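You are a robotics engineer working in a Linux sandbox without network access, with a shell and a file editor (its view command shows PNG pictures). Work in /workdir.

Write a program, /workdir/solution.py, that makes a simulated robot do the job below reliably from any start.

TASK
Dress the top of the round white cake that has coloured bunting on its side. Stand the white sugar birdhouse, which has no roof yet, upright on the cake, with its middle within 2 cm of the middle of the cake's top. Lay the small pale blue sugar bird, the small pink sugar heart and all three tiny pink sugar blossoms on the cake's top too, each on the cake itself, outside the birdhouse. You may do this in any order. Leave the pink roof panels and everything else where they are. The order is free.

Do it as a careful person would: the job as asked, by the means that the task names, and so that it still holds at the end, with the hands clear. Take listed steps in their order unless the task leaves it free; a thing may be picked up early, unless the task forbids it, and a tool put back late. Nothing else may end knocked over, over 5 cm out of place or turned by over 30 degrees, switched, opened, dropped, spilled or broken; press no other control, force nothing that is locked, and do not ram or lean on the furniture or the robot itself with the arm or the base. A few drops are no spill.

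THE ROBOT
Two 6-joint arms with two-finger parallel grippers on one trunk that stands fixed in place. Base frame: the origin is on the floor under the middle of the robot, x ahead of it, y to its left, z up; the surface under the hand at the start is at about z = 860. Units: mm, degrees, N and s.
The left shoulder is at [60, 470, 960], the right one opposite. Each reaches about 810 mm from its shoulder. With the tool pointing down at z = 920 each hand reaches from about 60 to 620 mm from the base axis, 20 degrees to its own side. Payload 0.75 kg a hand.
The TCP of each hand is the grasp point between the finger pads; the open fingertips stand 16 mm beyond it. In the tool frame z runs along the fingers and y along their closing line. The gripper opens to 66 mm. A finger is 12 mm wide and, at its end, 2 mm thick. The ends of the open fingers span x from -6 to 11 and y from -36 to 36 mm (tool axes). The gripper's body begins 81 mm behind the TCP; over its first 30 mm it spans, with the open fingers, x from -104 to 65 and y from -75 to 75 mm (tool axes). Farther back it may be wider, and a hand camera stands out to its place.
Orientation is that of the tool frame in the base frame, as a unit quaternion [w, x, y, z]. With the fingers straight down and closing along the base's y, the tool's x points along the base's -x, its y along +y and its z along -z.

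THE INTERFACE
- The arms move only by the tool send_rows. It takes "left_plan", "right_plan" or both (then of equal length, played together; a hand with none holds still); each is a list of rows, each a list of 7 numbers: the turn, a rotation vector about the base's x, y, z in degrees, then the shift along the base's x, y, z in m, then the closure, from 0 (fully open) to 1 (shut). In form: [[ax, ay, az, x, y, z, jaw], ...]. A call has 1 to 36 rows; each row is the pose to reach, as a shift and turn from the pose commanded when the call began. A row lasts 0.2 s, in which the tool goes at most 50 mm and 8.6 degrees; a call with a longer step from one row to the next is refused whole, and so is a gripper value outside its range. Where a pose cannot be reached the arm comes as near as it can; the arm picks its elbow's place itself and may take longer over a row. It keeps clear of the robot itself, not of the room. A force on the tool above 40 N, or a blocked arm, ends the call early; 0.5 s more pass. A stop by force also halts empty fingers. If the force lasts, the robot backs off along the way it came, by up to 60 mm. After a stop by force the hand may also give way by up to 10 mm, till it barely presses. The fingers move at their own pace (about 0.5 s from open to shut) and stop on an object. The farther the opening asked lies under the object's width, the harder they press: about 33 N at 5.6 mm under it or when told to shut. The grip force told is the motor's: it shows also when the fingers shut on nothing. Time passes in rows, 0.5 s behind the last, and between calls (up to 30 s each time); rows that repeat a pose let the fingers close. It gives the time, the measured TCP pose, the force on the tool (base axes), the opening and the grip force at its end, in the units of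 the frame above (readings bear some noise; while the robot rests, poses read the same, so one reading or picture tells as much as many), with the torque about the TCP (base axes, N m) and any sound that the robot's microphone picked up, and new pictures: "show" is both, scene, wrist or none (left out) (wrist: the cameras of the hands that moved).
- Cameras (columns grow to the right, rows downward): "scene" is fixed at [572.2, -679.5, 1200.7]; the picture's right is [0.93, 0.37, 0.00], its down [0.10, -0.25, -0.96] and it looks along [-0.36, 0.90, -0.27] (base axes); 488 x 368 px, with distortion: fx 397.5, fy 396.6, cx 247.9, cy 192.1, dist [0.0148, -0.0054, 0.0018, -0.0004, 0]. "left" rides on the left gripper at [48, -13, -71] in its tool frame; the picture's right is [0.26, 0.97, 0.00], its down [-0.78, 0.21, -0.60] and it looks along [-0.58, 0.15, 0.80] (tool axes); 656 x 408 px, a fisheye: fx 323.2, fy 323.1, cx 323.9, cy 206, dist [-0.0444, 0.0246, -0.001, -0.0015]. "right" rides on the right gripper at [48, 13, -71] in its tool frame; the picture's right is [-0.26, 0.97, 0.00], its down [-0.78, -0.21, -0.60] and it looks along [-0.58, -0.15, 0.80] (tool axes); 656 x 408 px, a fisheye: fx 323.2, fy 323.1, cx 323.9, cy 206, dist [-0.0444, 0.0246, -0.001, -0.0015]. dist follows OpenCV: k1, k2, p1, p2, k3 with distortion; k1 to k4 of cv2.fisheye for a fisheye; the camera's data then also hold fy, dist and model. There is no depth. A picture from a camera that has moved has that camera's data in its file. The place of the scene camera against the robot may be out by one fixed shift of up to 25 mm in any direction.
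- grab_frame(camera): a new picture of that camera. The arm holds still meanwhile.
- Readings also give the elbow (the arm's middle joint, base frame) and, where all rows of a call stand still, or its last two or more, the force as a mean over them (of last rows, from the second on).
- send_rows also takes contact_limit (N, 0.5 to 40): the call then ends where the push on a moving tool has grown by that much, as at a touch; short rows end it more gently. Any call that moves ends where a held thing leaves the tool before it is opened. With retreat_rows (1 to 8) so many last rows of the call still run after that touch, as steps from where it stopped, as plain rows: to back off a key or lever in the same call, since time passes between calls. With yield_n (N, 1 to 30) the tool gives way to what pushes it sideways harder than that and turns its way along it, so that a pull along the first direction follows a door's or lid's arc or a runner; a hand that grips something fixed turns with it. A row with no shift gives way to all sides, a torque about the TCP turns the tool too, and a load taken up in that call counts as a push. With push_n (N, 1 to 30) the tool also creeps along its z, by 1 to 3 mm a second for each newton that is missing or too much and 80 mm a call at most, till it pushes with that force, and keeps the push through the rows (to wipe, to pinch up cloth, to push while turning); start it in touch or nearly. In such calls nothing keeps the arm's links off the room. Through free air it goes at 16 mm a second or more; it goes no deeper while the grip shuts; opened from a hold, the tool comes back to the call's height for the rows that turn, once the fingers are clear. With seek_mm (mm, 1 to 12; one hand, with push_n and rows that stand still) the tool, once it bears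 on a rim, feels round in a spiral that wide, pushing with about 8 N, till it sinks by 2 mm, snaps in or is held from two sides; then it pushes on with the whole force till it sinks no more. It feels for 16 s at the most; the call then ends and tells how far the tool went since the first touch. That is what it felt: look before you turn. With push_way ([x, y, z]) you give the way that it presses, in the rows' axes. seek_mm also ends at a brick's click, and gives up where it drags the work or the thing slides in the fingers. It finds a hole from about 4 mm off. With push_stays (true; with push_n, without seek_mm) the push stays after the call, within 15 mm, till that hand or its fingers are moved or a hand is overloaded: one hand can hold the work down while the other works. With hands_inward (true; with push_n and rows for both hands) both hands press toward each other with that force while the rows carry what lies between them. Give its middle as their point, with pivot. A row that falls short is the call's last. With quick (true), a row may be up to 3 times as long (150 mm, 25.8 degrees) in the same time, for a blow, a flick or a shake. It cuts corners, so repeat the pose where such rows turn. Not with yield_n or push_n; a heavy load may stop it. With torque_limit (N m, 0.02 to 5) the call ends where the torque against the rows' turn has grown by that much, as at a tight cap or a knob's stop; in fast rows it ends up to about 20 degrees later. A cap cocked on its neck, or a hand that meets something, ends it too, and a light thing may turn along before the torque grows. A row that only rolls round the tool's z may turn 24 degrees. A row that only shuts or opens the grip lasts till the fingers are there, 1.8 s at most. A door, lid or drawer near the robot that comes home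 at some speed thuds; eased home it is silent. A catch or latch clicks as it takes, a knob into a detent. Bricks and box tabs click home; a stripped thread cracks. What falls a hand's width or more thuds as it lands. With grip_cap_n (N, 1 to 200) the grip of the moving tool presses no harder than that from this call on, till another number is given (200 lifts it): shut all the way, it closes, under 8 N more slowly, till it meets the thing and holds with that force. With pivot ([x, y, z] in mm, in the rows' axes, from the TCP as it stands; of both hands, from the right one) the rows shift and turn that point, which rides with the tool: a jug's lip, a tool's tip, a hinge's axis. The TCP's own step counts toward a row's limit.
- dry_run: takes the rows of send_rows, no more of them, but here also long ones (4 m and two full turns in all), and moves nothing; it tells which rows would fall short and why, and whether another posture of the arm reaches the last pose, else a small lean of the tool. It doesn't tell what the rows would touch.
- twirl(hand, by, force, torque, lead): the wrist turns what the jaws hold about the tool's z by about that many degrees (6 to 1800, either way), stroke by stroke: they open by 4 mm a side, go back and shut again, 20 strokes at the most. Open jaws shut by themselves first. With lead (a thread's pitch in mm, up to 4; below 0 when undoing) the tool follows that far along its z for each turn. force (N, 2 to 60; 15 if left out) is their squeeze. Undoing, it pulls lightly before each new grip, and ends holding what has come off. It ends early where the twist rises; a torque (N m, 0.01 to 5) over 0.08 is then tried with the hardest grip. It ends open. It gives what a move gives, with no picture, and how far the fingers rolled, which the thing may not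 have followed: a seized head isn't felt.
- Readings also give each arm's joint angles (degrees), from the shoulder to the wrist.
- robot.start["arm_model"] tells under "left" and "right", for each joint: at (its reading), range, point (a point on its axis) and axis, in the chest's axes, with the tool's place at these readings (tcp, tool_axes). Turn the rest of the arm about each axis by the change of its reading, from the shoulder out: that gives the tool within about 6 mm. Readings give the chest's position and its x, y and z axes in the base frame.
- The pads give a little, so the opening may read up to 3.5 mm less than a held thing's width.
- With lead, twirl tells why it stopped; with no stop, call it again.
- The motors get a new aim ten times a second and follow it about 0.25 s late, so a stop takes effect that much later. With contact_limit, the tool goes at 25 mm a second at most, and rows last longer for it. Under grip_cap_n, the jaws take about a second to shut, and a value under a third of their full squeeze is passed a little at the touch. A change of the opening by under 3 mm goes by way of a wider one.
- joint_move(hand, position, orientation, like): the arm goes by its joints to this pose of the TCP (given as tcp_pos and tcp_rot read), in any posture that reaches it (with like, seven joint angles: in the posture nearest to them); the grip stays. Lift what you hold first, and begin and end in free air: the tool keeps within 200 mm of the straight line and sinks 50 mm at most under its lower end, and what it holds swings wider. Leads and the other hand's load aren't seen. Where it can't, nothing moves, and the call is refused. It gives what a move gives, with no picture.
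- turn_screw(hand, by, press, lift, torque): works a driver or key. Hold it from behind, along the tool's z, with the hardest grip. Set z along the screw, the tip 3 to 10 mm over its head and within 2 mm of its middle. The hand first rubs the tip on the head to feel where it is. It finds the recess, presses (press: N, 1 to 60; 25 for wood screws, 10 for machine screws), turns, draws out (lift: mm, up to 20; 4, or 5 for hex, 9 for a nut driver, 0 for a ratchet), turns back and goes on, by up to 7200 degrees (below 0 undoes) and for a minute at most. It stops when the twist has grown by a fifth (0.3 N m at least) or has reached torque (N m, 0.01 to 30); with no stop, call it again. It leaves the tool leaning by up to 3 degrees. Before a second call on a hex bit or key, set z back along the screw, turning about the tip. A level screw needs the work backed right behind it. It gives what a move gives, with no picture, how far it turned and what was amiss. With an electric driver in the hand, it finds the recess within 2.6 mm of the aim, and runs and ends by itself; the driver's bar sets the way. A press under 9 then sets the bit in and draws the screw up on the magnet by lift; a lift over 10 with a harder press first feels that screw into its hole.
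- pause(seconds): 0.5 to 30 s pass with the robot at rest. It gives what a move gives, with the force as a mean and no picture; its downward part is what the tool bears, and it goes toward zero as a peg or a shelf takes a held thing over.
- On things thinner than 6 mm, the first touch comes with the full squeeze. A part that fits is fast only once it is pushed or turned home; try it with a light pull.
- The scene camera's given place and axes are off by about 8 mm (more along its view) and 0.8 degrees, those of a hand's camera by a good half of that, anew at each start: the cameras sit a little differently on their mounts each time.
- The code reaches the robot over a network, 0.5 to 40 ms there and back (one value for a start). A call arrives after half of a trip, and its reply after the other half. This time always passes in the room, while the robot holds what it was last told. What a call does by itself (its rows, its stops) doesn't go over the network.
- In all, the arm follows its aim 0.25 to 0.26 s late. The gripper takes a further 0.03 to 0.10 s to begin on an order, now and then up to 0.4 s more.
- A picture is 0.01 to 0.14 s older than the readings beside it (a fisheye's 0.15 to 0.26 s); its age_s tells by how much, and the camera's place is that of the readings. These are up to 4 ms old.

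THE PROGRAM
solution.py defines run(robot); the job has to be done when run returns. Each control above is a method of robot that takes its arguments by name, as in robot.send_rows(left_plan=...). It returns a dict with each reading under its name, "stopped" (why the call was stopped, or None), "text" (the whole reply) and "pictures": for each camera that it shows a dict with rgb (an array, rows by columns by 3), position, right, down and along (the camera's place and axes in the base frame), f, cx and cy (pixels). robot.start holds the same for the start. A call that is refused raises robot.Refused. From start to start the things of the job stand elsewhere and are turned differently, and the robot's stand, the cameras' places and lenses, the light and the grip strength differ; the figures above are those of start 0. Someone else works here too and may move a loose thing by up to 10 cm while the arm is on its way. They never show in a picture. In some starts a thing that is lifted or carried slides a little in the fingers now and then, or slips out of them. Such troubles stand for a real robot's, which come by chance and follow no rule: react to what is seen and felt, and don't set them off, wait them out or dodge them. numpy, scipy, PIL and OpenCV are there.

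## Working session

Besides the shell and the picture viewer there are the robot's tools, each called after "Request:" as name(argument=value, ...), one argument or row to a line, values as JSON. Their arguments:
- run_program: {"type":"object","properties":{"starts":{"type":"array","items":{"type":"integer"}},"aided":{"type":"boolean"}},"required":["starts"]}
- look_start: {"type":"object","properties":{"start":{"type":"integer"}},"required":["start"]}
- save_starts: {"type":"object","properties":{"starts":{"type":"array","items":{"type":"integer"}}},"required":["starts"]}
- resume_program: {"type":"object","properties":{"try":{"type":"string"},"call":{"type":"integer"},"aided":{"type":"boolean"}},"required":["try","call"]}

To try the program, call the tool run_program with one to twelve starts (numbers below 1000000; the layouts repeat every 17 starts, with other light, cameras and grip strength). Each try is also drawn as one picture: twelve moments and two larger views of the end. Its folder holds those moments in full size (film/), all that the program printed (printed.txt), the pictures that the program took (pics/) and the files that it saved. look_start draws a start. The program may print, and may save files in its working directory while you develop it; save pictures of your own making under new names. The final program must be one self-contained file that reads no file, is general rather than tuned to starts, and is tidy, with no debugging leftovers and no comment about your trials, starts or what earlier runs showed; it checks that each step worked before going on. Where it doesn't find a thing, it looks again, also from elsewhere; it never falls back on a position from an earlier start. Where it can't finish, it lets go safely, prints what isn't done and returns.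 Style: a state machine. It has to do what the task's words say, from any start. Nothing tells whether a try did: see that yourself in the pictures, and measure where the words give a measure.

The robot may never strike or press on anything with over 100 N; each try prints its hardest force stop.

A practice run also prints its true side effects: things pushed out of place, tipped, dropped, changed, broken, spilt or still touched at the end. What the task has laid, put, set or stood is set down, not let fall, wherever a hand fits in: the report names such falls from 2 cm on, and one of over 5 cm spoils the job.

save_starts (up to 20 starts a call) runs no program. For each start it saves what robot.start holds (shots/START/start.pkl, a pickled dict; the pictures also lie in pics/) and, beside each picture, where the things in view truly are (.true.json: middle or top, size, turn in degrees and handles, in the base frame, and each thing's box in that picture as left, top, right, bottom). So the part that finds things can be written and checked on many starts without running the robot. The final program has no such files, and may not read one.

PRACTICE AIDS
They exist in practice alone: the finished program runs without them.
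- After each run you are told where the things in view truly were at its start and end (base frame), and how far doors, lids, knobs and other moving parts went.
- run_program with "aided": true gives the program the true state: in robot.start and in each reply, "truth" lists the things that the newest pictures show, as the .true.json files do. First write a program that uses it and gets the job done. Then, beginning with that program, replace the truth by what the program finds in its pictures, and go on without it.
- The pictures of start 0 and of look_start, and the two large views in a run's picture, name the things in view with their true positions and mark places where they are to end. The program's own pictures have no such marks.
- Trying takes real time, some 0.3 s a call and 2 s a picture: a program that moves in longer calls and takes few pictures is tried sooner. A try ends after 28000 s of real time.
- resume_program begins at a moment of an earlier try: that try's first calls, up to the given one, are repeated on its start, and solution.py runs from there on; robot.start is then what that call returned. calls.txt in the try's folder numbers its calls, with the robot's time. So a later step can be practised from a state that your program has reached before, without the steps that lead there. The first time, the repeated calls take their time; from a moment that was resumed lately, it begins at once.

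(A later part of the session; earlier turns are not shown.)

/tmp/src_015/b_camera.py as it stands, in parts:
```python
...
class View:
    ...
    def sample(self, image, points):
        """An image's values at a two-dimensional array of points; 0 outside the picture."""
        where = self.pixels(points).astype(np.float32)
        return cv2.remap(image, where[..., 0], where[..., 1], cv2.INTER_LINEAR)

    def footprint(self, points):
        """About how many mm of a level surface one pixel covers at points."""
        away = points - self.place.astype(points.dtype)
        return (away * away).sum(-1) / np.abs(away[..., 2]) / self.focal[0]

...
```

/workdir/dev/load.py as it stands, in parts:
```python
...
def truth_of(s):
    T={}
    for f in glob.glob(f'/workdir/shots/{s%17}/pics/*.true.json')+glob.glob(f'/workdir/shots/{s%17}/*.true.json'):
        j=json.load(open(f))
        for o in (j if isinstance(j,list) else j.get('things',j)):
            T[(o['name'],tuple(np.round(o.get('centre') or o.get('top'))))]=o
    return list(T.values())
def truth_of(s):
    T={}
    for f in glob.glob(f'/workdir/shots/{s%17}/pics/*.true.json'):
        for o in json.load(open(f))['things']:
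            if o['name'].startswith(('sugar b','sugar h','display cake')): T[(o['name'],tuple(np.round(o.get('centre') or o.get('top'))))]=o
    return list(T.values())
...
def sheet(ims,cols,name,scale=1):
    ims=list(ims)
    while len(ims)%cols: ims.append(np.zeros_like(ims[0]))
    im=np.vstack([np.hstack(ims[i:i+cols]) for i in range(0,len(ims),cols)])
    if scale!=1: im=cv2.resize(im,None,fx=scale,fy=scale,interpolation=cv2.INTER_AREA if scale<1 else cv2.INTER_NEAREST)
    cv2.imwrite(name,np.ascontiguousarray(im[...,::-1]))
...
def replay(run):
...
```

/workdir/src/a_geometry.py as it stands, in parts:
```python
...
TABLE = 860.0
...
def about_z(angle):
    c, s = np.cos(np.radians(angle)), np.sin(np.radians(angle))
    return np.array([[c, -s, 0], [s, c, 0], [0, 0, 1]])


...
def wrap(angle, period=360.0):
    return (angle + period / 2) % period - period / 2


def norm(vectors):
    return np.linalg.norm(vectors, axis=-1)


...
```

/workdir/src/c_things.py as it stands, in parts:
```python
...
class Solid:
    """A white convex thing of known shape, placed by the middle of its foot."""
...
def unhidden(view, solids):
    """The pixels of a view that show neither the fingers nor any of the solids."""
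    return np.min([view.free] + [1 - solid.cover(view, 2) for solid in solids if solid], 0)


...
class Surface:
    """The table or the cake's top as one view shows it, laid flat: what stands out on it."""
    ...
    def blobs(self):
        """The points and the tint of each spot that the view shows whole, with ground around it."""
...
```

```bash
cd /workdir && cat src/d_planner.py src/e_arm.py
```

```text
# ------------------------------------------------------------------ planning

LEANS = (0, 8, 15, 21, 26, 31, 38)
# Height, opening and cost of the grips on the birdhouse: below its hole, or else above it.
HOUSE_GRIPS = ((22.0, 64.0, 0), (22.0, 57.0, 3), (56.0, 62.0, 10), (72.0, 56.0, 15))
TILTS = (0, 5, -5, 10, -10, 15, -15)     # at which the birdhouse still settles on its foot
FINGER_ROOM = 7.0           # between each open finger and a decoration
RING = (45.0, 49.0)         # the decorations' distances from the middle of the cake
HEADROOM = 17.0             # under the fingertips while they travel
HOUSE_HANG = 82.0           # how far the birdhouse may slide below them and still be held
NUDGE = 28.0                # how far a decoration is pushed when it can't be taken as it lies


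def box_points(low, high):
    points = np.array(list(itertools.product(
        *(np.linspace(a, b, int((b - a) / 11) + 2) for a, b in zip(low, high)))))
    return points[((points == low) | (points == high)).any(1)]


GRIPPER_BODY = np.vstack([box_points((-32, -75, -111), (32, 75, -81)),          # rail
                          box_points((-104, -22, -150), (-55, 22, -100)),       # bracket
                          box_points((42, -25, -90), (67, 25, -66))])           # hand camera


def gripper_points(opening):
    """Points all over the gripper, in tool axes."""
    shares, points = np.linspace(0, 1, 4, endpoint=False)[:, None, None], [GRIPPER_BODY]
    for side in (-1, 1):
        sections = finger_sections(opening, side)[:, [0, 1, 3, 2]]
        rings = np.concatenate([sections + s * (np.roll(sections, 1, 1) - sections) for s in shares], 1)
        points += [np.vstack(a + shares * (b - a)) for a, b in zip(rings, rings[1:])]
    return np.vstack(points)


def distance_to_house(points, place, yaw, size=HOUSE_SIZE[:2]):
    """From points to a birdhouse seen from above, or to its foot alone; below 0 inside."""
    beyond = abs((points[..., :2] - place[:2]) @ about_z(yaw)[:2, :2]) - size / 2
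    return norm(np.maximum(beyond, 0)) + np.minimum(beyond.max(-1), 0)


def strain(hand, stance):
    """How awkward a stance is for the arm; infinite where it can't take it with ease."""
    q = stance_joints(hand, stance)
    return (max(0, 58 - q[2]) / 10) ** 2 + (q[5] / 130) ** 2 if comfortable(q) else np.inf


def stance_at(hand, point, yaw, lean):
    """A stance, its yaw counted so that turning to it never winds up the wrist."""
    swing = bearing(point - shoulder(hand))
    return np.r_[point, swing + wrap(yaw - swing), lean]


def raised(hand, stance, z):
    """A stance at another height, drawn towards the shoulder as far as the arm's reach demands."""
    stance = np.r_[stance[:2], z, stance[3:]]
    while stance_joints(hand, stance)[2] < 40:
        stance[:2] -= 3 * heading(bearing(stance[:2] - shoulder(hand)[:2]))
    return stance


def withdrawn(hand, stance, z):
    """A higher stance nearer to the shoulder, reached without a sideways move of the fingers."""
    way = heading(stance[3])
    outward = way * (way @ heading(bearing(stance[:2] - shoulder(hand)[:2])))
    return np.r_[stance[:2] - 0.6 * (z - stance[2]) * outward, z, stance[3:]]


def cheapest(options, further_cost):
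    """Of pairs of a cost and an option, the pair that costs least once a further cost is added."""
    least, best = np.inf, None
    for cost, option in sorted(options, key=lambda pair: pair[0]):
        if cost >= least:
            break
        cost += further_cost(option)
        if cost < least:
            least, best = cost, option
    return least, best


@dataclass
class Grasp:
    hand: str
    stance: np.ndarray
    opening: float
    width: float
    outline: np.ndarray     # of the thing seen from above, around the pinch point at yaw 0
    height: float           # of the pinch point over the thing's underside

    def __post_init__(self):
        self.upright = self.stance[4]       # the lean at which the thing is upright
        self.foot = pinch_point(self.upright) - self.height * tool_axes(0, self.upright)[2]

    def holding_at(self, spot, yaw, tilt=0):
        """The stance that holds the thing with its foot, which is kept in tool axes, at a spot."""
        lean = self.upright + tilt
        return stance_at(self.hand, spot - tool_axes(yaw, lean) @ (self.foot - pinch_point(lean)),
                         yaw, lean)

    @property
    def depth(self):
        """How far the thing reaches up between the fingers."""
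        return HOUSE_SIZE[2] - self.height if self.height else 0.0

    @property
    def hang(self):
        """How far below the pinch point the thing may come."""
        return HOUSE_HANG if self.height else 0.0


@dataclass
class Nudge:
    hand: str
    stance: np.ndarray
    stroke: np.ndarray      # added to the stance
    opening = depth = 0.0


class Planner:
    """Finds stances for taking and laying things that the arms reach without touching anything."""

    def __init__(self, scene):
        self.scene = scene

    def clearance(self, stance, points, ignore):
        """The least gap from the gripper's points to the things; high parts need a wider one."""
        scene, house, spare = self.scene, self.scene.house, 0.05 * (TIP_Z - points[:, 2])
        tcp, axes = stance_pose(stance)
        points = tcp + points @ axes.T
        gaps = [np.full(len(points), 60.0)]

        def gap(level_gap, top):
            return np.hypot(np.maximum(level_gap, 0), np.maximum(points[:, 2] - top, 0)) - spare

        cake_top = CAKE_TOP if house else CAKE_TOP + HOUSE_SIZE[2]      # it may stand there unseen
        if stance[2] < cake_top - 5:
            gaps.append(gap(norm(points[:, :2] - scene.cake.place[:2]) - CAKE_RADIUS, cake_top))
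        if house and house is not ignore:
            gaps.append(gap(distance_to_house(points, house.place, house.yaw),
                            house.place[2] + HOUSE_SIZE[2]))
        for piece in scene.pieces:
            if piece is not ignore and norm(piece.place - stance[:3]) < 70:
                gaps.append(gap(norm(points[:, :2] - piece.place[:2]) - norm(piece.outline).max(),
                                piece.place[2] + 5))
        return np.min(gaps)

    def awkwardness(self, hand, stance, points, ignore):
        cost = strain(hand, stance)
        gap = self.clearance(stance, points, ignore) if np.isfinite(cost) else 0
        return cost + (max(0, 14 - gap) / 4) ** 2 if gap > 2 else np.inf

    def grasp(self, thing, hands=SIDE):
        """The best way to take a thing so that it can also be laid on the cake, or None."""
        best = {}
        for yaw, point, misfit, opening, width, outline in self.grips(thing):
            points = gripper_points(opening)
            for hand, lean in itertools.product(hands, LEANS):
                stance = stance_at(hand, point, yaw, lean)
                cost = misfit + (lean / 20) ** 2 + self.awkwardness(hand, stance, points, thing)
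                if cost < best.get((hand, lean), [np.inf])[0]:
                    best[hand, lean] = cost, Grasp(hand, stance, opening, width, outline,
                                                   point[2] - thing.place[2])
        return cheapest(best.values(), lambda grasp: max(0, self.placing(thing, grasp)[0] - 1.5))[1]

    @staticmethod
    def grips(thing):
        """Ways to close on a thing: across the gables, or about across a decoration's least width."""
        if isinstance(thing, Solid):
            for yaw, (height, opening, cost) in itertools.product((0, 180), HOUSE_GRIPS):
                yield (thing.yaw + yaw, thing.place + height * UP, cost, opening, HOUSE_SIZE[1],
                       HOUSE_SHAPE[:, :2])
        elif thing.flat:
            outlines = {yaw: thing.outline @ about_z(yaw)[:2, :2] for yaw in range(0, 360, 10)}
            least = min(np.ptp(outline[:, 1]) for outline in outlines.values())
            for yaw, outline in outlines.items():
                width = np.ptp(outline[:, 1])
                middle = outline[:, 1].min() + width / 2
                if width < least + 3:
                    yield (yaw, thing.place + np.r_[middle * heading(yaw + 90), 0],
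                           max(0, width - least - 1), width + 2 * FINGER_ROOM, width,
                           outline - [0, middle])

    def room_around(self, piece, spot):
        """How far a spot, on the level of a decoration, is from edges and from the other things."""
        scene, level = self.scene, piece.place[2]
        out = norm(spot - scene.cake.place[:2])
        gaps = [CAKE_RADIUS - 10 - out] if on_cake(piece) else [
            out - CAKE_RADIUS, *(spot - WORK_ORIGIN - 10), *(WORK_ORIGIN + WORK_SIZE - 60 - spot)]
        if scene.house.place[2] == level:
            gaps.append(distance_to_house(spot, scene.house.place, scene.house.yaw))
        return min(gaps + [2 * (norm(spot - other.hull()).min() - 8) for other in scene.pieces
                           if other is not piece and other.place[2] == level])

    def nudge(self, piece, hands=SIDE):
        """A stroke of the shut fingers that tips a decoration flat and into the open, or None."""
        options, push = [], NUDGE / 3 if on_cake(piece) else NUDGE
        for way in range(0, 360, 10):
            along = piece.outline @ heading(way)
            room = self.room_around(piece, piece.place[:2] + push * heading(way))
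            if room < 10:
                continue
            stroke = np.r_[(push + FINGER_ROOM) * heading(way), 0, 0, 0]
            cost = max(0, 45 - room) / 2 + (0 if piece.flat else 2 * np.ptp(along))
            behind = piece.place[:2] + (along.min() - FINGER_ROOM - 2) * heading(way)
            for hand, lean, yaw, aside in itertools.product(hands, LEANS, (way - 90, way + 90), (0, 3, 6)):
                point = np.r_[behind - aside * heading(yaw), piece.place[2]]
                options.append((cost + 2 * aside + (lean / 20) ** 2,
                                Nudge(hand, stance_at(hand, point, yaw, lean), stroke)))
        points = gripper_points(0)
        return cheapest(options, lambda nudge: max(
            self.awkwardness(nudge.hand, nudge.stance + share * nudge.stroke, points, piece)
            for share in (0, 0.3, 0.6, 1)))[1]

    def house_pose(self):
        """Where the birdhouse stands on the cake, or is meant to."""
        house, middle = self.scene.house, self.scene.cake.place + CAKE_HEIGHT * UP
        if on_cake(house) and house is not self.scene.load:
            return house.place, house.yaw
        hand = "left" if house and house.place[1] > middle[1] else "right"
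        return middle, bearing(middle - shoulder(hand))

    def in_place(self, thing):
        """Whether a thing was set down on the cake and is where it should be."""
        offset = self.scene.offset(thing)
        if isinstance(thing, Solid):
            return on_cake(thing) and thing.name not in self.scene.fallen and norm(offset) < 13
        return (on_cake(thing) and thing.flat and not thing.fell
                and norm(offset + thing.outline).max() < 71
                and distance_to_house(thing.hull(), *self.house_pose(), HOUSE_FOOT).min() > 1)

    def placing(self, thing, grasp):
        """The cost of letting go of a thing on the cake; the spot and the stance for it, or None."""
        middle, house_pose = self.scene.cake.place + CAKE_HEIGHT * UP, self.house_pose()
        others = [piece.hull() for piece in filter(on_cake, self.scene.pieces) if piece is not thing]
        options = []
        if isinstance(thing, Solid):
            for yaw in range(0, 360, 5):
                room = min([distance_to_house(hull, middle, yaw, HOUSE_FOOT).min() for hull in others],
                           default=30)
                tilts = TILTS if thing is self.scene.load else TILTS[:1]
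                options += [((max(0, 14 - room) / 3) ** 2, middle, yaw, tilt)
                            for tilt in tilts if room > 3]
        else:
            for radius, angle, yaw in itertools.product(RING, range(0, 360, 12), range(0, 360, 20)):
                spot = middle + np.r_[radius * heading(angle), 0]
                hull = spot[:2] + grasp.outline @ about_z(yaw)[:2, :2].T
                room = min([distance_to_house(hull, *house_pose).min(),
                            CAKE_RADIUS - norm(hull - middle[:2]).max()]
                           + [norm(hull[:, None] - other).min() - 4 for other in others])
                if room > 5:
                    options.append(((max(0, 15 - room) / 3) ** 2, spot, yaw, 0))
        return self.letting_go(thing, grasp, options)

    def putting_back(self, thing, grasp, near):
        """A spot on the table for a thing, and the stance for it: by choice where it was taken."""
        origin, yaw = grasp.stance[:3] - grasp.height * UP, grasp.stance[3]
        options = []
        if isinstance(thing, Solid):
            spots = [spot for spot in self.scene.bare_spots if all(
                norm(spot - piece.place) > 70 for piece in self.scene.pieces)
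                and norm(spot - self.scene.cake.place) > CAKE_RADIUS + 70]
            options = [(norm(spot - near) / 30, spot, yaw, tilt)
                       for spot in [origin] + spots for tilt in TILTS]
        return self.letting_go(thing, grasp, options)[1] or (origin, grasp.stance)

    def letting_go(self, thing, grasp, options):
        """The best of some options, each a cost, a spot, a yaw and a tilt of the thing."""
        hand, points = grasp.hand, gripper_points(grasp.opening - 4)

        def effort(spot, stance):
            clear = (withdrawn(hand, stance, spot[2] + HOUSE_SIZE[2] + HEADROOM)
                     if isinstance(thing, Solid) else stance + np.r_[HEADROOM * UP, 0, 0])
            return (strain(hand, clear) + abs(stance[3] - grasp.stance[3]) / 300
                    + self.awkwardness(hand, stance, points, thing))

        return cheapest([(cost + (tilt / 4) ** 2, (spot, grasp.holding_at(spot, yaw, tilt)))
                         for cost, spot, yaw, tilt in options], lambda option: effort(*option))

    def route(self, hand, start, goal, opening, hang):
        """Stances that lead up, over everything and down; a load may hang below the fingertips."""
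        points = gripper_points(opening)
        for level in (CAKE_TOP + HEADROOM + hang, CAKE_TOP + HOUSE_SIZE[2] + HEADROOM):
            a, b = (raised(hand, stance, max(stance[2], level)) for stance in (start, goal))
            if all(self.clearance(a + share * (b - a), points, self.scene.load) > 6
                   for share in np.linspace(0, 1, 40)):
                break
        return [a, b] if goal[2] >= level else [a, b, goal]
# ------------------------------------------------------------------ moving an arm

class Interrupted(Exception):
    """A step didn't go as planned; the job lets go, looks again and plans anew."""


def pressing(force):
    """The options of send_rows that keep the hand bearing down with a force."""
    return {"push_n": force, "push_way": [0, 0, -1]}


class Arm:
    """Moves one hand's pinch point through stances, making up for its soft joints."""

    FRICTION = np.array([0.2, 0.95, 0.38, 0.12, 0.18, 0.18])    # how far each joint trails
    SAG = np.array([0.0, 1.15, 0.3, 0.0, 0.1, 0.0])

    def __init__(self, robot, hand):
        self.robot, self.hand, self.reply = robot, hand, robot.start
        self.offsets = np.zeros(6)
        self.aimed_opening = FULL_OPENING
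        self.stance = self.aim = None       # where the hand is wanted; the joints last commanded
        self.lead, self.trim = np.zeros(6), np.zeros(6)

    @property
    def opening(self):
        return self.reply[self.hand + "_width"]

    def pose(self):
        """Where the TCP truly is, and the tool's axes."""
        return forward(self.hand, read_joints(self.hand, self.reply) + self.offsets)

    def measured(self):
        """The stance that the hand truly has."""
        tcp, axes = self.pose()
        yaw = self.stance[3] + wrap(bearing(axes[:, 1]) - 90 - self.stance[3])
        lean = np.degrees(np.arctan2(axes[:2, 2] @ heading(yaw), -axes[2, 2]))
        return np.r_[tcp + axes @ pinch_point(self.stance[4]), yaw, lean]

    def joints_at(self, stance):
        return stance_joints(self.hand, stance) - self.offsets

    def aim_for(self, joints):
        return joints + self.lead - self.SAG + self.trim

    def jump(self, stance):
        """Go through free air to a stance, which also tells anew what the robot aims at."""
        self.stance = np.array(stance, float)
        self.lead, self.trim = np.zeros(6), np.zeros(6)
        self.aim = self.joints_at(self.stance) - self.SAG
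        tcp, axes = forward(self.hand, self.aim)
        x, y, z, w = Rotation.from_matrix(axes).as_quat().tolist()
        self.reply = self.robot.joint_move(hand=self.hand, position=tcp.tolist(),
                                           orientation=[w, x, y, z])

    def send(self, aims, show=False, **options):
        for first in range(0, len(aims), 36):
            part = aims[first:first + 36]
            tcp, axes = forward(self.hand, self.aim)
            closure = float(np.clip(1 - self.aimed_opening / FULL_OPENING, 0, 1))
            rows = [[*turn_vector(a @ axes.T).tolist(), *((p - tcp) / 1000).tolist(), closure]
                    for p, a in (forward(self.hand, aim) for aim in part)]
            shown = "wrist" if show and first + 36 >= len(aims) else "none"
            self.reply = self.robot.send_rows(**{self.hand + "_plan": rows}, show=shown, **options)
            self.aim = part[-1]
            if self.reply["stopped"] or "out of reach" in self.reply["text"]:
                self.take_measured_stance()
                raise Interrupted(self.reply["stopped"] or "a pose was out of reach")

    def take_measured_stance(self):
        self.stance = np.r_[self.measured()[:4], self.stance[4]]
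        self.aim = read_joints(self.hand, self.reply)
        self.lead, self.trim = np.zeros(6), self.aim - self.joints_at(self.stance) + self.SAG

    def go(self, *stances, speed=24.0, show=False, **options):
        """Pass through stances, at speed mm a row at most, gently at the start and end of each leg."""
        aims, before = [], self.joints_at(self.stance)
        for goal in stances:
            leg = np.array(goal, float) - self.stance
            rows = max(1, int(np.ceil(1.3 * max(norm(leg[:3]) / speed, norm(leg[3:]) / 5.5))))
            for share in np.linspace(0, 1, rows + 1)[1:]:
                share = 0.5 * share + 0.5 * share * share * (3 - 2 * share)
                joints = self.joints_at(self.stance + share * leg)
                self.lead = np.clip(self.lead + 3 * (joints - before), -self.FRICTION, self.FRICTION)
                aims.append(self.aim_for(joints))
                before = joints
            self.stance = self.stance + leg
        self.send(aims + aims[-1:] * (2 if show else 0), show, **options)

    def correct(self):
        """Learn from how far the joints have stayed off the wanted stance."""
        miss = self.joints_at(self.stance) - read_joints(self.hand, self.reply)
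        self.trim = np.clip(self.trim + 0.6 * miss, -2.5, 2.5)

    def lower(self, goal, heights):
        """Sink towards a stance, correcting the aim at each of some heights over it."""
        for height in heights:
            self.go(goal + [0, 0, height, 0, 0], speed=8)
            self.correct()
            DBG("   lower", height, self.measured()[:3] - self.stance[:3], self.reply[self.hand + "_wrist_force"][2])

    def touch(self, surface, force):
        """Creep down until the hand bears on something, at or over the height surface."""
        height, pauses = self.measured()[2], 0
        for _ in range(12):
            rows = int(np.clip((height - surface) / force + 2, 2, 30)) if pauses == 0 else 4
            self.send([self.aim] * rows, **pressing(force))
            sunk, height = height - self.measured()[2], self.measured()[2]
            self.stance[2] -= sunk
            self.aim = self.aim_for(self.joints_at(self.stance))
            DBG("   touch", rows, round(height - surface, 1), self.measured()[:3] - self.stance[:3], self.reply[self.hand + "_wrist_force"][2], self.reply["clock"])
            pauses = pauses + 1 if sunk < 0.4 else 0
            if height < surface - 7:
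                break
            if pauses > (0 if height < surface + 2 else 2):     # friction may hold it up for a while
                return
        raise Interrupted("no surface was felt")

    def grip(self, opening):
        self.aimed_opening = opening
        self.send([self.aim] * 3)

    def close(self, force, **options):
        """Shut the fingers with a gentle force, and wait until they have come to rest."""
        self.aimed_opening = 0.0
        for rows in (6, 2, 2, 2, 2):
            before = self.opening
            self.send([self.aim] * rows, grip_cap_n=force, **options)
            DBG("   close", self.opening, self.reply[self.hand + "_grasp_force"], self.measured()[:3] - self.stance[:3], self.reply[self.hand + "_wrist_force"][2], self.reply["clock"])
            if before - self.opening < 0.4:
                break
```

```bash
cd /workdir && cat src/f_job.py
```

```text
# ------------------------------------------------------------------ the job

# Stances of the left hand; the right hand's are their mirror images.
PARK = (200, 430, 1100, 0, 0)
SURVEY = ((280, 290, 1080, 10, 0), (400, 320, 1030, -70, 10), (440, 170, 1030, -120, 0),
          (330, 90, 1050, 40, 0), (260, 130, 1050, -30, 12))
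LOOKOUTS = ((300, 200, 1020, -90, 0), (400, 120, 1020, 0, 0), (470, 260, 1020, -40, 0),
            (370, 230, 1020, 60, 0), (240, 80, 1020, -60, 0), (470, 110, 1010, -90, 8),
            (330, 370, 1020, -20, 0), (250, 250, 1020, -130, 0))
PIECE_GRIP, HOUSE_GRIP = 6.0, 12.0      # N
MOST_ATTEMPTS = {"bird": 10, "heart": 10, "blossom": 20, "birdhouse": 6}
MOST_STEPS = 500


def mirrored(hand, stance):
    return np.array(stance, float) * [1, SIDE[hand], 1, SIDE[hand], 1]


class Job:
    """The state machine. Each state is a method that returns the next state, or None at the end."""

    def __init__(self, robot):
        self.robot = robot
        self.arms = {hand: Arm(robot, hand) for hand in SIDE}
        self.arm = None                     # the one at work; the other is parked
        self.calibration = self.scene = self.planner = None
        self.thing = self.plan = None       # what is being fetched, and by which grasp or nudge
        self.held_width = 0.0
        self.hopeful = True                 # whether the load is still bound for the cake
        self.spot = None                    # where it is being set down
        self.attempts = Counter()           # by the things' names
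        self.misses = Counter()             # likewise, grasps that failed in a row
        self.lookouts = []                  # not yet tried in the present search
        self.viewpoints = []                # likewise, for the look at the finished cake
        self.touched = 0.0                  # when the hand last let go of something

    def run(self):
        state, failed_in_a_row = self.survey, 0
        for _ in range(MOST_STEPS):
            DBG(state.__name__, self.thing and self.thing.name, self.arm and self.arm.stance.round())
            try:
                state, failed_in_a_row = state(), 0
            except (Interrupted, self.robot.Refused) as trouble:
                print(f"{state.__name__}: {trouble}")
                failed_in_a_row += 1
                state = self.recover if failed_in_a_row < 4 else None
            if state is None:
                break
        undone = self.undone(self.touched)
        print("Not done, or not seen done: " + ", ".join(undone) if undone else "The cake is dressed.")

    # -------------------------------------------------------------- helpers

    def use(self, hand):
        if self.arm is not None and self.arm.hand != hand:
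            self.travel(mirrored(self.arm.hand, PARK))
        self.arm = self.arms[hand]

    def travel(self, goal, look=False):
        """Go to a stance over everything that stands in the way, and take a picture there."""
        arm, loaded = self.arm, self.scene.load is not None
        route = self.planner.route(arm.hand, arm.stance, goal, max(arm.opening, arm.aimed_opening),
                                   self.plan.hang if loaded else 0)
        arm.go(*route[:2], speed=18 if loaded else 24, show=look and len(route) == 2)
        if len(route) > 2:
            arm.go(goal, speed=10, show=look)
        view = self.calibration.view(arm.hand, arm.reply) if look else None
        if loaded:
            self.follow_load(view)
        if look:
            self.scene.notice(view)

    def rise(self, by, speed=8):
        self.arm.go(raised(self.arm.hand, self.arm.stance, self.arm.stance[2] + by), speed=speed)

    def safe_height(self):
        """From where on the fingers may open and move freely."""
        house = self.scene.house
        return HEADROOM + (CAKE_TOP + HOUSE_SIZE[2] if house is None or on_cake(house) else CAKE_TOP)

    def look_from(self, hand, stance):
        """Take a picture from a stance, or from the safe height over it, with the fingers open."""
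        self.use(hand)
        if self.arm.stance[2] < self.safe_height():
            self.rise(self.safe_height() - self.arm.stance[2], speed=20)
        self.arm.aimed_opening = FULL_OPENING
        self.travel(raised(hand, stance, max(stance[2], self.safe_height())), look=True)

    def look_at(self, hand, stance, rise):
        """Look at a stance's pinch point, from some way back along the fingers."""
        rise = max(rise, self.safe_height() - stance[2])
        back = rise * np.tan(np.radians(stance[4])) * heading(stance[3])
        self.look_from(hand, stance + np.r_[-back, rise, 0, 0])

    def cake_viewpoints(self, hand):
        """Stances from which the birdhouse on the cake stands out against the table."""
        middle = self.scene.cake.place
        yaws = [bearing(middle - shoulder(hand)) + swing for swing in (0, -50, 50)]
        return [(hand, stance_at(hand, np.r_[middle[:2] - 90 * heading(yaw), 1060], yaw, 8))
                for yaw in yaws]

    def new_search(self, around):
        lookouts = [(hand, mirrored(hand, stance)) for hand in SIDE for stance in SURVEY[1:] + LOOKOUTS]
        self.viewpoints = self.cake_viewpoints("left") + self.cake_viewpoints("right")
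        self.lookouts = sorted(lookouts + self.viewpoints, key=lambda lookout: norm(
            lookout[1][:2] + 20 * heading(lookout[1][3]) - around[:2]))

    def holding(self):
        return self.scene.load is not None and abs(self.arm.opening / self.held_width - 1) < 0.3

    def follow_load(self, view=None):
        """Check that the load is still held; a picture tells how the birdhouse has slid."""
        if not self.holding():
            raise Interrupted(f"the {self.thing.name} has left the fingers")
        grasp, house = self.plan, self.scene.house
        if self.thing is house:
            (tcp, axes), stance = self.arm.pose(), self.arm.measured()
            house.place = tcp + axes @ grasp.foot
            house.yaw, house.pitch = stance[3], grasp.upright - stance[4]
            if view:
                house.place, house.pitch = find_held_house(view, stance[:3], house)
                grasp.foot, grasp.upright = (house.place - tcp) @ axes, stance[4] + house.pitch
            DBG("   house in hand", house.place - stance[:3], house.place, round(house.pitch), grasp.upright)

    def destination(self):
        """The spot for the load and the stance there: on the table once the cake is given up."""
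        self.hopeful &= (self.scene.house is not None
                         and self.attempts[self.thing.name] <= MOST_ATTEMPTS[self.thing.name])
        placing = self.hopeful and self.planner.placing(self.thing, self.plan)[1]
        self.hopeful = bool(placing)
        return placing or self.planner.putting_back(self.thing, self.plan, self.arm.stance[:3])

    def hovering(self, spot, stance):
        return raised(self.arm.hand, stance, spot[2] + self.plan.hang + HEADROOM)

    def things(self):
        return [thing for thing in self.scene.pieces + [self.scene.house]
                if thing and thing is not self.scene.load]

    def seen_again(self, within):
        """The thing being fetched as the newest picture shows it, or None."""
        near = [thing for thing in self.things() if thing.name == self.thing.name
                and thing.seen == self.scene.clock and norm(thing.place - self.thing.place) < within]
        return min(near, key=lambda thing: norm(thing.place - self.thing.place), default=None)

    def undone(self, seen_after=-1.0):
        wanted = Counter({name: kind.count for name, kind in KINDS.items()}, birdhouse=1)
        if self.scene:
            wanted -= Counter(thing.name for thing in self.things()
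                              if thing.seen > seen_after and self.planner.in_place(thing))
        return list(wanted.elements())

    def grasp_of(self, thing, hands=SIDE):
        """A grasp, unless a decoration has twice escaped one as it lies."""
        hopeless = isinstance(thing, Piece) and self.misses[thing.name] >= 2
        return None if hopeless else self.planner.grasp(thing, hands)

    def replan(self, thing):
        """Plan anew for the hand at work, with the thing as it is seen now."""
        if thing is None or self.scene.house is None:
            raise Interrupted(f"the {self.thing.name} or the birdhouse has been moved")
        self.thing = thing
        if self.planner.in_place(thing):
            return self.choose
        plan = self.grasp_of(thing, [self.arm.hand])
        if plan is None and isinstance(self.plan, Nudge):
            plan = self.planner.nudge(thing, [self.arm.hand])
        if plan is None:
            raise Interrupted(f"the {thing.name} can't be taken as it is")
        self.plan = plan
        return self.align

    # -------------------------------------------------------------- states

    def survey(self):
        """Look over the table with both hands, calibrate, and find the cake and the things."""
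        views = []
        for hand, arm in self.arms.items():
            arm.jump(mirrored(hand, PARK))
        for stances in (SURVEY, LOOKOUTS[:4]):
            for hand, arm in self.arms.items():
                for stance in stances:
                    arm.go(mirrored(hand, stance), show=True)
                    views.append(View(hand, arm.reply))
                arm.go(mirrored(hand, PARK))
            self.calibration = Calibration(views)
            cake = next((fit for fit in find_solids("cake", views, [], (0,))
                         if fit.support > 0.4 and has_bunting(fit, views)), None)
            DBG("agreement", [self.calibration.agreement(hand) for hand in SIDE], self.calibration.offsets)
            if cake and min(map(self.calibration.agreement, SIDE)) > 100:
                break
        else:
            print("The cake wasn't found, or the pictures of the table don't agree.")
            return None
        self.scene = Scene(cake, views)
        self.planner = Planner(self.scene)
        for hand, arm in self.arms.items():
            arm.offsets = self.calibration.offsets[hand]
            arm.jump(mirrored(hand, PARK))
        self.new_search(cake.place)
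        return self.choose

    def choose(self):
        """Pick the next thing to fetch: the decorations, largest first, and then the birdhouse."""
        scene, planner = self.scene, self.planner
        DBG("   pieces", [(p.name, p.place.round().tolist(), int(p.flat)) for p in scene.pieces], "house", scene.house and scene.house.place, "cake", scene.cake.place)
        wanted = [name for name in self.undone() if self.attempts[name] < MOST_ATTEMPTS[name]]
        if not wanted:
            return self.inspect
        if scene.house is None:
            return self.search
        pieces = [piece for piece in scene.pieces if piece.name in wanted and not planner.in_place(piece)]
        pieces.sort(key=lambda piece: (list(KINDS).index(piece.name), -piece.place[1]))
        away_from_house = [piece for piece in pieces if norm(piece.place - scene.house.place) > 95]
        unfound = Counter(wanted) - Counter(thing.name for thing in pieces + [scene.house])
        house_due = "birdhouse" in wanted and not (unfound and self.lookouts)
        house = [scene.house] if house_due and not planner.in_place(scene.house) else []
        for plan_for, things in ((self.grasp_of, pieces), (planner.nudge, away_from_house),
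                                 (self.grasp_of, house), (planner.nudge, pieces)):
            for thing in things:
                plan = plan_for(thing)
                if plan:
                    self.thing, self.plan = thing, plan
                    self.attempts[thing.name] += 1
                    return self.approach
        return self.search

    def search(self):
        """Look from one more place for what is missing."""
        if not self.lookouts:
            return self.inspect
        self.look_from(*self.lookouts.pop(0))
        return self.choose

    def approach(self):
        """See from a safe height that the thing is still where it was."""
        self.look_at(self.plan.hand, self.plan.stance, 60 + self.plan.depth)
        unrefuted = self.thing if self.thing in self.things() else None
        return self.replan(self.seen_again(30) or unrefuted)

    def align(self):
        """Hover just over the thing and measure it once more."""
        arm, plan, before = self.arm, self.plan, self.thing
        arm.grip(plan.opening)
        self.travel(raised(arm.hand, plan.stance, plan.stance[2] + 22 + plan.depth), look=True)
        thing = self.seen_again(14)
        if thing is None and before is self.scene.house and on_cake(before):
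            thing = before      # white on white, it doesn't show from above
        if thing is None:
            self.scene.forget(before)
            raise Interrupted(f"the {before.name} isn't under the hand")
        self.thing = thing
        plan.stance[:3] += thing.place - before.place
        DBG("   moved", thing.place - before.place, plan.stance, type(plan).__name__, getattr(plan, "stroke", ""), "gap", self.planner.clearance(plan.stance, gripper_points(plan.opening), thing).round(1))
        if self.planner.clearance(plan.stance, gripper_points(plan.opening), thing) < 1:
            raise Interrupted(f"there is no room around the {thing.name}")
        if isinstance(thing, Piece) and thing.flat != before.flat:
            raise Interrupted(f"the {thing.name} doesn't lie as it seemed to")
        return self.nudge if isinstance(plan, Nudge) else self.take

    def sink_to_surface(self, stance):
        self.arm.lower(stance, (14, 9, 5))
        self.arm.touch(stance[2], 3)

    def draw_back(self, stance):
        """Leave what the hand has touched for a stance over it, and take up a known aim again."""
        self.touched = self.arm.reply["clock"]
        self.arm.go(stance, speed=8)
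        self.arm.jump(stance)

    def nudge(self):
        """Push a decoration along its surface to where, or until, it can be taken."""
        arm, plan = self.arm, self.plan
        self.sink_to_surface(plan.stance)
        self.scene.forget(self.thing)
        self.misses[self.thing.name] = 0
        arm.go(arm.stance + plan.stroke, speed=4, **pressing(1))
        DBG("   nudged", arm.measured()[:3] - arm.stance[:3], arm.reply[arm.hand + "_wrist_force"])
        arm.go(arm.stance - 0.1 * plan.stroke + [0, 0, 3, 0, 0])
        self.draw_back(raised(arm.hand, arm.stance, plan.stance[2] + 30))
        self.new_search(arm.stance)
        self.look_at(arm.hand, plan.stance + plan.stroke, 60)
        return self.choose

    def take(self):
        """Sink around the thing, down to the surface for a decoration, close on it and lift it."""
        arm, grasp, thing = self.arm, self.plan, self.thing
        if isinstance(thing, Piece):
            self.sink_to_surface(grasp.stance)
            arm.close(PIECE_GRIP, **pressing(1))
            least = KINDS[thing.name].span
        else:
            arm.lower(grasp.stance, (grasp.depth + 10, grasp.depth / 2, 4, 0))
            arm.close(HOUSE_GRIP)
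            least = grasp.width - 5
        self.held_width = arm.opening
        self.misses[thing.name] += 1
        DBG("   width", arm.opening, round(grasp.width, 1), arm.measured()[:3] - grasp.stance[:3])
        if not least < arm.opening < grasp.width + 1.5:
            raise Interrupted(f"the fingers missed the {thing.name}")
        self.scene.lift(thing)
        self.rise(15, speed=6)
        self.follow_load()
        self.misses[thing.name], self.hopeful = 0, True
        return self.carry

    def carry(self):
        """Bring the load over its spot, high enough for any slide, and look from there."""
        self.travel(self.hovering(*self.destination()), look=True)
        return self.lower

    def lower(self):
        """Sink until the load bears; try again if the birdhouse then isn't fairly on its spot."""
        arm, thing, (self.spot, goal) = self.arm, self.thing, self.destination()
        DBG("   lay", self.spot, goal, self.arm.opening)
        if norm(self.hovering(self.spot, goal)[:3] - arm.stance[:3]) > (110 if self.hopeful else 50):
            return self.carry
        if isinstance(thing, Piece):
            self.travel(raised(arm.hand, goal, goal[2] + HEADROOM))
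            arm.lower(goal, (10, 6))
            arm.touch(goal[2], 3)
            self.follow_load()
            return self.let_go
        arm.go(withdrawn(arm.hand, goal, goal[2] + 30), speed=10)
        arm.lower(goal, (17, 12))
        arm.touch(goal[2], 5)
        arm.send([arm.aim] * 2, show=True)
        self.follow_load(self.calibration.view(arm.hand, arm.reply))
        astray = norm(thing.place - self.spot) > 12 or abs(thing.pitch) > 20
        if astray and self.attempts[thing.name] < MOST_ATTEMPTS[thing.name] + 3:
            raise Interrupted("the birdhouse has slid in the fingers")
        return self.let_go

    def let_go(self):
        arm, grasp, thing, stance = self.arm, self.plan, self.thing, self.arm.measured()
        place = np.r_[stance[:2] if isinstance(thing, Piece) else thing.place[:2], self.spot[2]]
        arm.grip(min(max(grasp.opening - 4 - grasp.width, 8) + arm.opening, FULL_OPENING))
        self.scene.release(place, grasp.outline @ about_z(stance[3])[:2, :2].T)
        self.draw_back(raised(arm.hand, arm.stance, place[2] + 25) if isinstance(thing, Piece)
                       else withdrawn(arm.hand, arm.stance, place[2] + HOUSE_SIZE[2] + HEADROOM))
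        return self.verify

    def verify(self):
        """Look at what was set down: a decoration from straight above, and from aside if need be."""
        self.new_search(self.thing.place)
        if isinstance(self.thing, Piece) or not on_cake(self.thing):
            self.look_at(self.arm.hand, np.r_[self.arm.stance[:4], 0], 35)
        for viewpoint in self.cake_viewpoints(self.arm.hand):
            if self.scene.clock > self.touched and self.seen_again(20):
                return self.choose
            self.look_from(*viewpoint)
        print(f"The {self.thing.name} is hard to see where it was set down.")
        return self.choose

    def inspect(self):
        """See each thing on the cake once more after the last one was let go."""
        unseen = [thing for thing in self.things() if on_cake(thing) and thing.seen < self.touched]
        if not unseen or not self.viewpoints:
            return self.finish
        self.viewpoints.sort(key=lambda point: norm(point[1][:2] - unseen[0].place[:2]))
        self.look_from(*self.viewpoints.pop(0))
        return self.choose

    def recover(self):
        """After trouble: keep a thing that is still held, else open; rise and look."""
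        if self.arm is None:
            return self.survey if self.scene is None else self.choose
        arm, holding = self.arm, self.holding()
        if not holding:
            self.scene.lose(arm.stance[2])
            if arm.aimed_opening == 0:
                arm.grip(self.plan.opening)
        spot = arm.stance
        self.rise(max(10, self.safe_height() + (self.plan.hang if holding else 0) - spot[2]), speed=12)
        arm.jump(arm.stance)
        if holding:
            self.attempts[self.thing.name] += 1
            return self.carry
        self.new_search(spot)
        self.look_at(arm.hand, arm.stance, 50)
        return self.choose

    def finish(self):
        if self.arm is not None:
            self.travel(mirrored(self.arm.hand, PARK))
        return None


def run(robot):
    Job(robot).run()
```

```bash
cd /workdir && cat dev/exp_push.py; cat dev/rec.py; cat dev/load.py; cat /tmp/b1.py; ls runs | tail -30; cat shots/*/000_scene.true.json 2>/dev/null | head -c 1500; ls shots shots/2
```

```text
class Job(Job):
    def choose(self):
        self.use("left"); arm = self.arm
        def rep(tag, text=False):
            print("  ", tag, (arm.pinch()[0] - st[:3]), arm.reply["left_wrist_force"], arm.opening, arm.reply["left_grasp_force"], arm.reply["clock"])
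            if text: print(arm.reply["text"][:700])
        first = True
        for st, n in (((300, 250, 860, -40, 0), 1), ((475, 83, 860, -120, 8), 1), ((300, 0, 960, -140, 0), 1), ((400, 200, 860, -40, 21), 2),
                      ((300, 250, 860, -40, 0), 3), ((475, 83, 860, -120, 8), 3), ((300, 0, 960, -140, 0), 3)):
            st = np.array(st, float); print("stance", st, n)
            arm.aimed_opening = 24
            self.travel(raised("left", st, st[2] + 22))
            arm.lower(st, (14, 9, 6))
            for k in range(3):
                arm.send([arm.aim] * 5, push_n=n, push_way=[0, 0, -1]); rep("push", first); first = False
            arm.send([arm.aim] * 2); rep("plain")
            arm.aimed_opening = 0
            arm.send([arm.aim] * 8, push_n=n, push_way=[0, 0, -1], grip_cap_n=6); rep("closed", True)
            arm.aimed_opening = 24
            arm.go(st + [0, 0, 30, 0, 0], speed=8); rep("up30")
            arm.go(st + [0, 0, 20, 0, 0], speed=8); rep("down20")
            arm.go(st + [0, 0, 50, 0, 0], speed=8)
            arm.jump(arm.stance)
            arm.go(st + [0, 0, 20, 0, 0], speed=8); rep("jumped, down20")
        return self.finish


import pickle as _pk, sys as _sys
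class _Rec:
    def __init__(s, r): s._r = r; s.start = r.start; s.Refused = r.Refused; s.log = [('start', {}, r.start)]; s.pics = 0
    def __getattr__(s, n):
        def f(**k):
            o = getattr(s._r, n)(**k); s.log.append((n, k, o))
            if o.get('pictures'): print(f'   [pic {s.pics} call {len(s.log)-1} t {o["clock"]}]'); s.pics += 1
            return o
        return f
_run = run
def run(robot):
    np.set_printoptions(precision=2, suppress=True, linewidth=200)
    r = _Rec(robot); out = _sys.stdout; _sys.stdout = open('log.txt', 'w')
    try: _run(r)
    finally:
        _sys.stdout.close(); _sys.stdout = out
        _pk.dump(r.log, open('log.pkl', 'wb'))
        print(open('log.txt').read().splitlines()[-1])
import sys,pickle,time,glob,json,os
STAT=STAT2=DBG=DBG2=lambda *a,**k:None
for f in sorted(glob.glob('/workdir/src/[a-e]_*.py')): exec(compile(open(f).read(),f,'exec'))
np.set_printoptions(precision=2,suppress=True,linewidth=200)
def views_of(run):
    L=pickle.load(open(f'/workdir/runs/{run}/log.pkl','rb'))
    V=[]
    for n,k,o in L[1:]:
        for h in SIDE:
            if h in (o.get('pictures') or {}): V.append(View(h,o))
    return L,V
def truth_of(s):
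    T={}
    for f in glob.glob(f'/workdir/shots/{s%17}/pics/*.true.json')+glob.glob(f'/workdir/shots/{s%17}/*.true.json'):
        j=json.load(open(f))
        for o in (j if isinstance(j,list) else j.get('things',j)):
            T[(o['name'],tuple(np.round(o.get('centre') or o.get('top'))))]=o
    return list(T.values())
def truth_of(s):
    T={}
    for f in glob.glob(f'/workdir/shots/{s%17}/pics/*.true.json'):
        for o in json.load(open(f))['things']:
            if o['name'].startswith(('sugar b','sugar h','display cake')): T[(o['name'],tuple(np.round(o.get('centre') or o.get('top'))))]=o
    return list(T.values())
def calibrated(s):
    L,V=views_of(f'006_start{s}')
    off,mounts,P=pickle.load(open(f'/tmp/cal{s}.pkl','rb'))
    for v,p in zip(V,P): v.place,v.axes,v.slack=p; v.mask_fingers(mounts[v.hand])
    return V
def sheet(ims,cols,name,scale=1):
    ims=list(ims)
    while len(ims)%cols: ims.append(np.zeros_like(ims[0]))
    im=np.vstack([np.hstack(ims[i:i+cols]) for i in range(0,len(ims),cols)])
    if scale!=1: im=cv2.resize(im,None,fx=scale,fy=scale,interpolation=cv2.INTER_AREA if scale<1 else cv2.INTER_NEAREST)
    cv2.imwrite(name,np.ascontiguousarray(im[...,::-1]))
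STARTS=(0,2,3,5,6,7,9,13,14,15)
def replay(run):
    L,V=views_of(run);f=f'/tmp/cal_{run}.pkl'
    if os.path.exists(f):
        C=Calibration.__new__(Calibration);C.offsets,C.mounts,sl=pickle.load(open(f,'rb'))
        for v,s in zip(V,sl): v.slack=s
    else:
        C=Calibration(V[:10]);pickle.dump((C.offsets,C.mounts,[v.slack for v in V[:10]]),open(f,'wb'))
    for v in V: v.mask_fingers(C.mounts[v.hand]);C.locate(v)
    return L,V,C
exec(open('/workdir/dev/load.py').read())
ims=[]
for run in sys.argv[1:]:
    L,V,C=replay(run)
    for j,v in enumerate(V):
        if 8.5<v.opening<10.5:
            tcp,A=forward(v.hand,v.joints+C.offsets[v.hand])
            lean=np.degrees(np.arccos(-A[2,2]));yaw=bearing(A[:,1])-90
            p=tcp+A@pinch_point(lean)
            g=np.array([[p+3.5*UP+about_z(yaw)@[a,b,0] for b in np.arange(12,-12,-.125)] for a in np.arange(12,-12,-.125)],np.float32)
            im=v.sample(v.rgb,g)
            cv2.drawMarker(im,(96,96),(0,255,0),cv2.MARKER_CROSS,14,1)
            cv2.putText(im,'%s%s l%d'%(run[9:],v.hand[0],lean+.5),(2,15),0,.55,(255,255,0),2);ims.append(im)
sheet(ims,8,'/tmp/a.png',0.9)
011_start7
012_start10
012_start13
012_start14
012_start15
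012_start17
012_start18
012_start2
012_start23
012_start25
012_start3
012_start5
012_start7
013_start9
014_start5
015_start10
015_start14
015_start18
016_start13
016_start15
016_start18
016_start2
016_start24
016_start25
016_start27
016_start3
016_start35
016_start5
016_start7
016_start9
shots:
0
1
10
11
12
13
14
15
16
2
3
4
5
6
7
8
9

shots/2:
pics
start.pkl
```

```bash
cd /workdir && python - <<'E'
import json,glob
j=json.load(open(glob.glob('shots/2/pics/*right*.true.json')[0]))
for o in j['things']:
    if 'sugar' in o['name']: print(o)
E
grep -n -B14 -A6 'missed the blossom' runs/016_start2/log.txt | head -60; grep -n -B14 -A3 'missed the blossom' runs/016_start3/log.txt | head -40;  grep -n -B14 -A3 'missed the blossom' runs/016_start7/log.txt | head -40
```

```text
{'name': 'sugar bird', 'centre': [492.0, 254.0, 862.0], 'size': [29.0, 26.0, 3.0], 'yaw': 4.0, 'tilt': 0, 'foot_top_z': [860.0, 863.0]}
{'name': 'sugar blossom', 'centre': [428.0, -231.0, 862.0], 'size': [11.0, 10.0, 4.0], 'yaw': -125.0, 'tilt': 0, 'foot_top_z': [860.0, 864.0]}
{'name': 'sugar blossom', 'centre': [255.0, -219.0, 862.0], 'size': [11.0, 10.0, 4.0], 'yaw': 166.0, 'tilt': 0, 'foot_top_z': [860.0, 864.0], 'box': [186, 49, 197, 60]}
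{'name': 'sugar blossom', 'centre': [345.0, 295.0, 862.0], 'size': [11.0, 10.0, 4.0], 'yaw': 173.0, 'tilt': 0, 'foot_top_z': [860.0, 864.0], 'box': [595, 62, 603, 73]}
{'name': 'sugar heart', 'centre': [258.0, 172.0, 861.0], 'size': [16.0, 14.0, 3.0], 'yaw': 99.0, 'tilt': 0, 'foot_top_z': [860.0, 863.0], 'box': [527, -9, 545, 9]}
{'name': 'sugar birdhouse', 'centre': [477.0, -70.0, 905.0], 'size': [68.0, 46.0, 89.0], 'yaw': 0.0, 'tilt': 0, 'foot_top_z': [860.0, 949.0], 'box': [344, 169, 393, 240]}
{'name': 'sugar perch', 'centre': [602.0, 245.0, 880.0], 'size': [5.0, 5.0, 11.0], 'yaw': -90.0, 'tilt': 0, 'foot_top_z': [875.0, 886.0]}
128-align blossom [ 253. -234.  977.   50.    8.]
129-   [pic 26 call 93 t 257.4]
130-   house fit [139.64 -66.43   0.  ] -1 66 0.82
131-   moved [-0.56  0.11  0.  ] [ 261.12 -220.61  860.     50.      8.  ] Grasp  gap 60.0
132-take blossom [ 262. -221.  882.   50.    8.]
133-   lower 14 [0.04 0.36 1.31] 7.6
134-   lower 9 [0.1  0.3  0.61] 7.5
135-   lower 5 [-1.18  0.54  0.34] 7.7
136-   touch 3 2.1 [-1.06  0.79  0.34] 8.0 261.6
137-   touch 2 0.6 [-1.01  0.92  0.34] 13.0 262.5
138-   touch 2 0.6 [-1.01  0.92  0.34] 10.0 263.4
139-   close 0.2 7.2 [-0.78  0.61  0.36] 6.9 266.5
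140-   close 0.2 7.0 [-0.77  0.6   0.35] 10.5 267.5
141-   width 0.2 10.1 [-0.77  0.6   0.56]
142:take: the fingers missed the blossom
143-recover blossom [ 261. -221.  860.   50.    8.]
144-   [pic 27 call 105 t 274.6]
145-   house fit [136.49 -69.58   0.  ] 0 101 0.84
146-choose blossom [ 257. -226. 1027.   50.    8.]
147-   pieces [('blossom', [435.0, -232.0, 860.0], 1), ('bird', [312.0, 27.0, 960.0], 1), ('heart', [358.0, 42.0, 960.0], 1), ('blossom', [400.0, -2.0, 960.0], 1)] house [484.27 -69.27 860.  ] cake [347.78   0.31 860.  ]
148-approach blossom [ 257. -226. 1027.   50.    8.]
121-   house fit [  33.14 -133.15    0.  ] -1 52 0.81
122-align blossom [ 457. -191.  977.   70.   15.]
123-   [pic 23 call 91 t 242.3]
124-   house fit [  31.91 -132.59    0.  ] 0 32 0.73
125-   moved [-0.64 -0.4   0.  ] [ 467.73 -163.15  860.     70.     15.  ] Grasp  gap 18.5
126-take blossom [ 468. -163.  882.   70.   15.]
127-   lower 14 [-0.26  1.06 -1.12] 6.4
128-   lower 9 [-0.24  1.15  0.18] 5.6
129-   lower 5 [-1.54  0.22  0.48] 6.2
130-   touch 3 1.0 [-0.55  0.43  0.48] 12.1 246.7
131-   touch 2 1.0 [-0.59  0.53  0.48] 6.8 247.6
132-   close 0.0 2.2 [0.17 0.15 0.6 ] 4.7 250.7
133-   close 0.0 1.9 [0.15 0.15 0.6 ] 7.3 251.7
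134-   width 0.0 10.4 [0.15 0.15 1.13]
135:take: the fingers missed the blossom
136-recover blossom [ 468. -163.  861.   70.   15.]
137-   [pic 24 call 102 t 259.3]
138-   house fit [  33.04 -133.2     0.  ] 0 77 0.87
90-   house fit [ 120.96 -156.14    0.  ] -4 0 0.0
91-align blossom [453. 252. 977. -30.  15.]
92-   [pic 19 call 67 t 192.0]
93-   house fit [ 120.96 -156.14    0.  ] -4 0 0.0
94-   moved [-0.23 -0.83  0.  ] [478.85 236.45 860.   -30.    15.  ] Grasp  gap 60.0
95-take blossom [479. 237. 882. -30.  15.]
96-   lower 14 [ 0.52 -1.12  1.26] 6.2
97-   lower 9 [-0.58 -0.49  0.08] 7.0
98-   lower 5 [-0.59 -0.79  0.2 ] 6.9
99-   touch 3 -0.4 [-0.71 -0.34  0.2 ] 6.8 196.3
100-   touch 2 -0.5 [-0.59 -0.37  0.2 ] 9.5 197.2
101-   close 2.2 4.9 [1.09 2.56 1.69] 8.9 200.8
102-   close 2.2 5.0 [1.09 2.44 1.79] 4.1 201.7
103-   width 2.2 10.6 [1.09 2.44 1.11]
104:take: the fingers missed the blossom
105-recover blossom [479. 236. 859. -30.  15.]
106-   [pic 20 call 78 t 209.7]
107-   house fit [ 114.93 -150.92    0.  ] -3 18 0.43
```

```bash
cd /workdir && cat > /tmp/p1.py <<'E'
exec(open('/workdir/dev/load.py').read())
ims=[]
for run in sys.argv[1:]:
    s=int(run.split('start')[1])
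    L,V,C=replay(run)
    T=[o for o in truth_of(s) if 'blossom' in o['name']]
    cake=Solid('cake',[o for o in truth_of(s) if 'cake' in o['name']][0]['centre'][:2]+[TABLE])
    for j,v in enumerate(V[10:]):
        if not 20<v.opening<27: continue
        S=Surface(v,unhidden(v,[cake]),cake,TABLE)
        for pts,tint in S.blobs():
            c=pts.mean(0)
            t=min(T,key=lambda o:norm(o['centre'][:2]-c))
            fp=v.footprint(np.r_[c,TABLE])
            if norm(t['centre'][:2]-c)<16 and fp<0.6 and len(pts)<300:
                z=(pts-c)@[1,1j]
                m=(z**5).sum()/(abs(z)**5).sum()
                print(run,j+10,v.hand,round(fp,2),len(pts),round(abs(m),2),round(wrap(np.degrees(np.angle(m))/5-t['yaw'],72),1))
                g=np.array([[np.r_[c,863]+about_z(t['yaw'])@[a,b,0] for b in np.arange(9,-9,-.125)] for a in np.arange(9,-9,-.125)],np.float32)
                ims.append(v.sample(v.rgb,g))
sheet(ims,8,'/tmp/a.png',1)
E
python /tmp/p1.py 016_start{2,3,5,7,13,15,18,25}
```

```text
Traceback (most recent call last):
  File "/tmp/p1.py", line 7, in <module>
    cake=Solid('cake',[o for o in truth_of(s) if 'cake' in o['name']][0]['centre'][:2]+[TABLE])
                      ~~~~~~~~~~~~~~~~~~~~~~~~~~~~~~~~~~~~~~~~~~~~~~~~~~^^^^^^^^^^
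KeyError: 'centre'
```

```bash
cd /workdir && sed -i "s/\[0\]\['centre'\]\[:2\]+\[TABLE\]/[0]['top'][:2]+[TABLE]/" /tmp/p1.py && python /tmp/p1.py 016_start{2,3,5,7,13,15,18,25}
```

```text
016_start2 26 right 0.41 173 0.36 -1.3
016_start2 29 right 0.41 177 0.34 0.5
016_start3 19 left 0.44 179 0.33 0.7
016_start3 23 right 0.46 183 0.27 -0.9
016_start3 30 right 0.46 182 0.35 -0.6
016_start5 23 right 0.48 186 0.31 1.2
016_start5 27 right 0.49 188 0.29 -0.4
016_start7 19 left 0.43 172 0.33 -0.2
016_start7 29 right 0.41 169 0.34 -0.5
016_start13 19 left 0.42 180 0.34 -0.8
016_start13 23 right 0.4 169 0.34 0.6
016_start15 18 right 0.5 177 0.28 -2.2
016_start15 18 right 0.4 177 0.31 -0.9
016_start15 22 right 0.41 180 0.31 -0.8
016_start18 19 left 0.4 176 0.33 0.9
016_start18 23 right 0.41 175 0.35 1.9
016_start18 27 right 0.45 187 0.31 0.0
016_start25 22 left 0.45 183 0.33 1.7
016_start25 30 right 0.43 166 0.34 0.3
```

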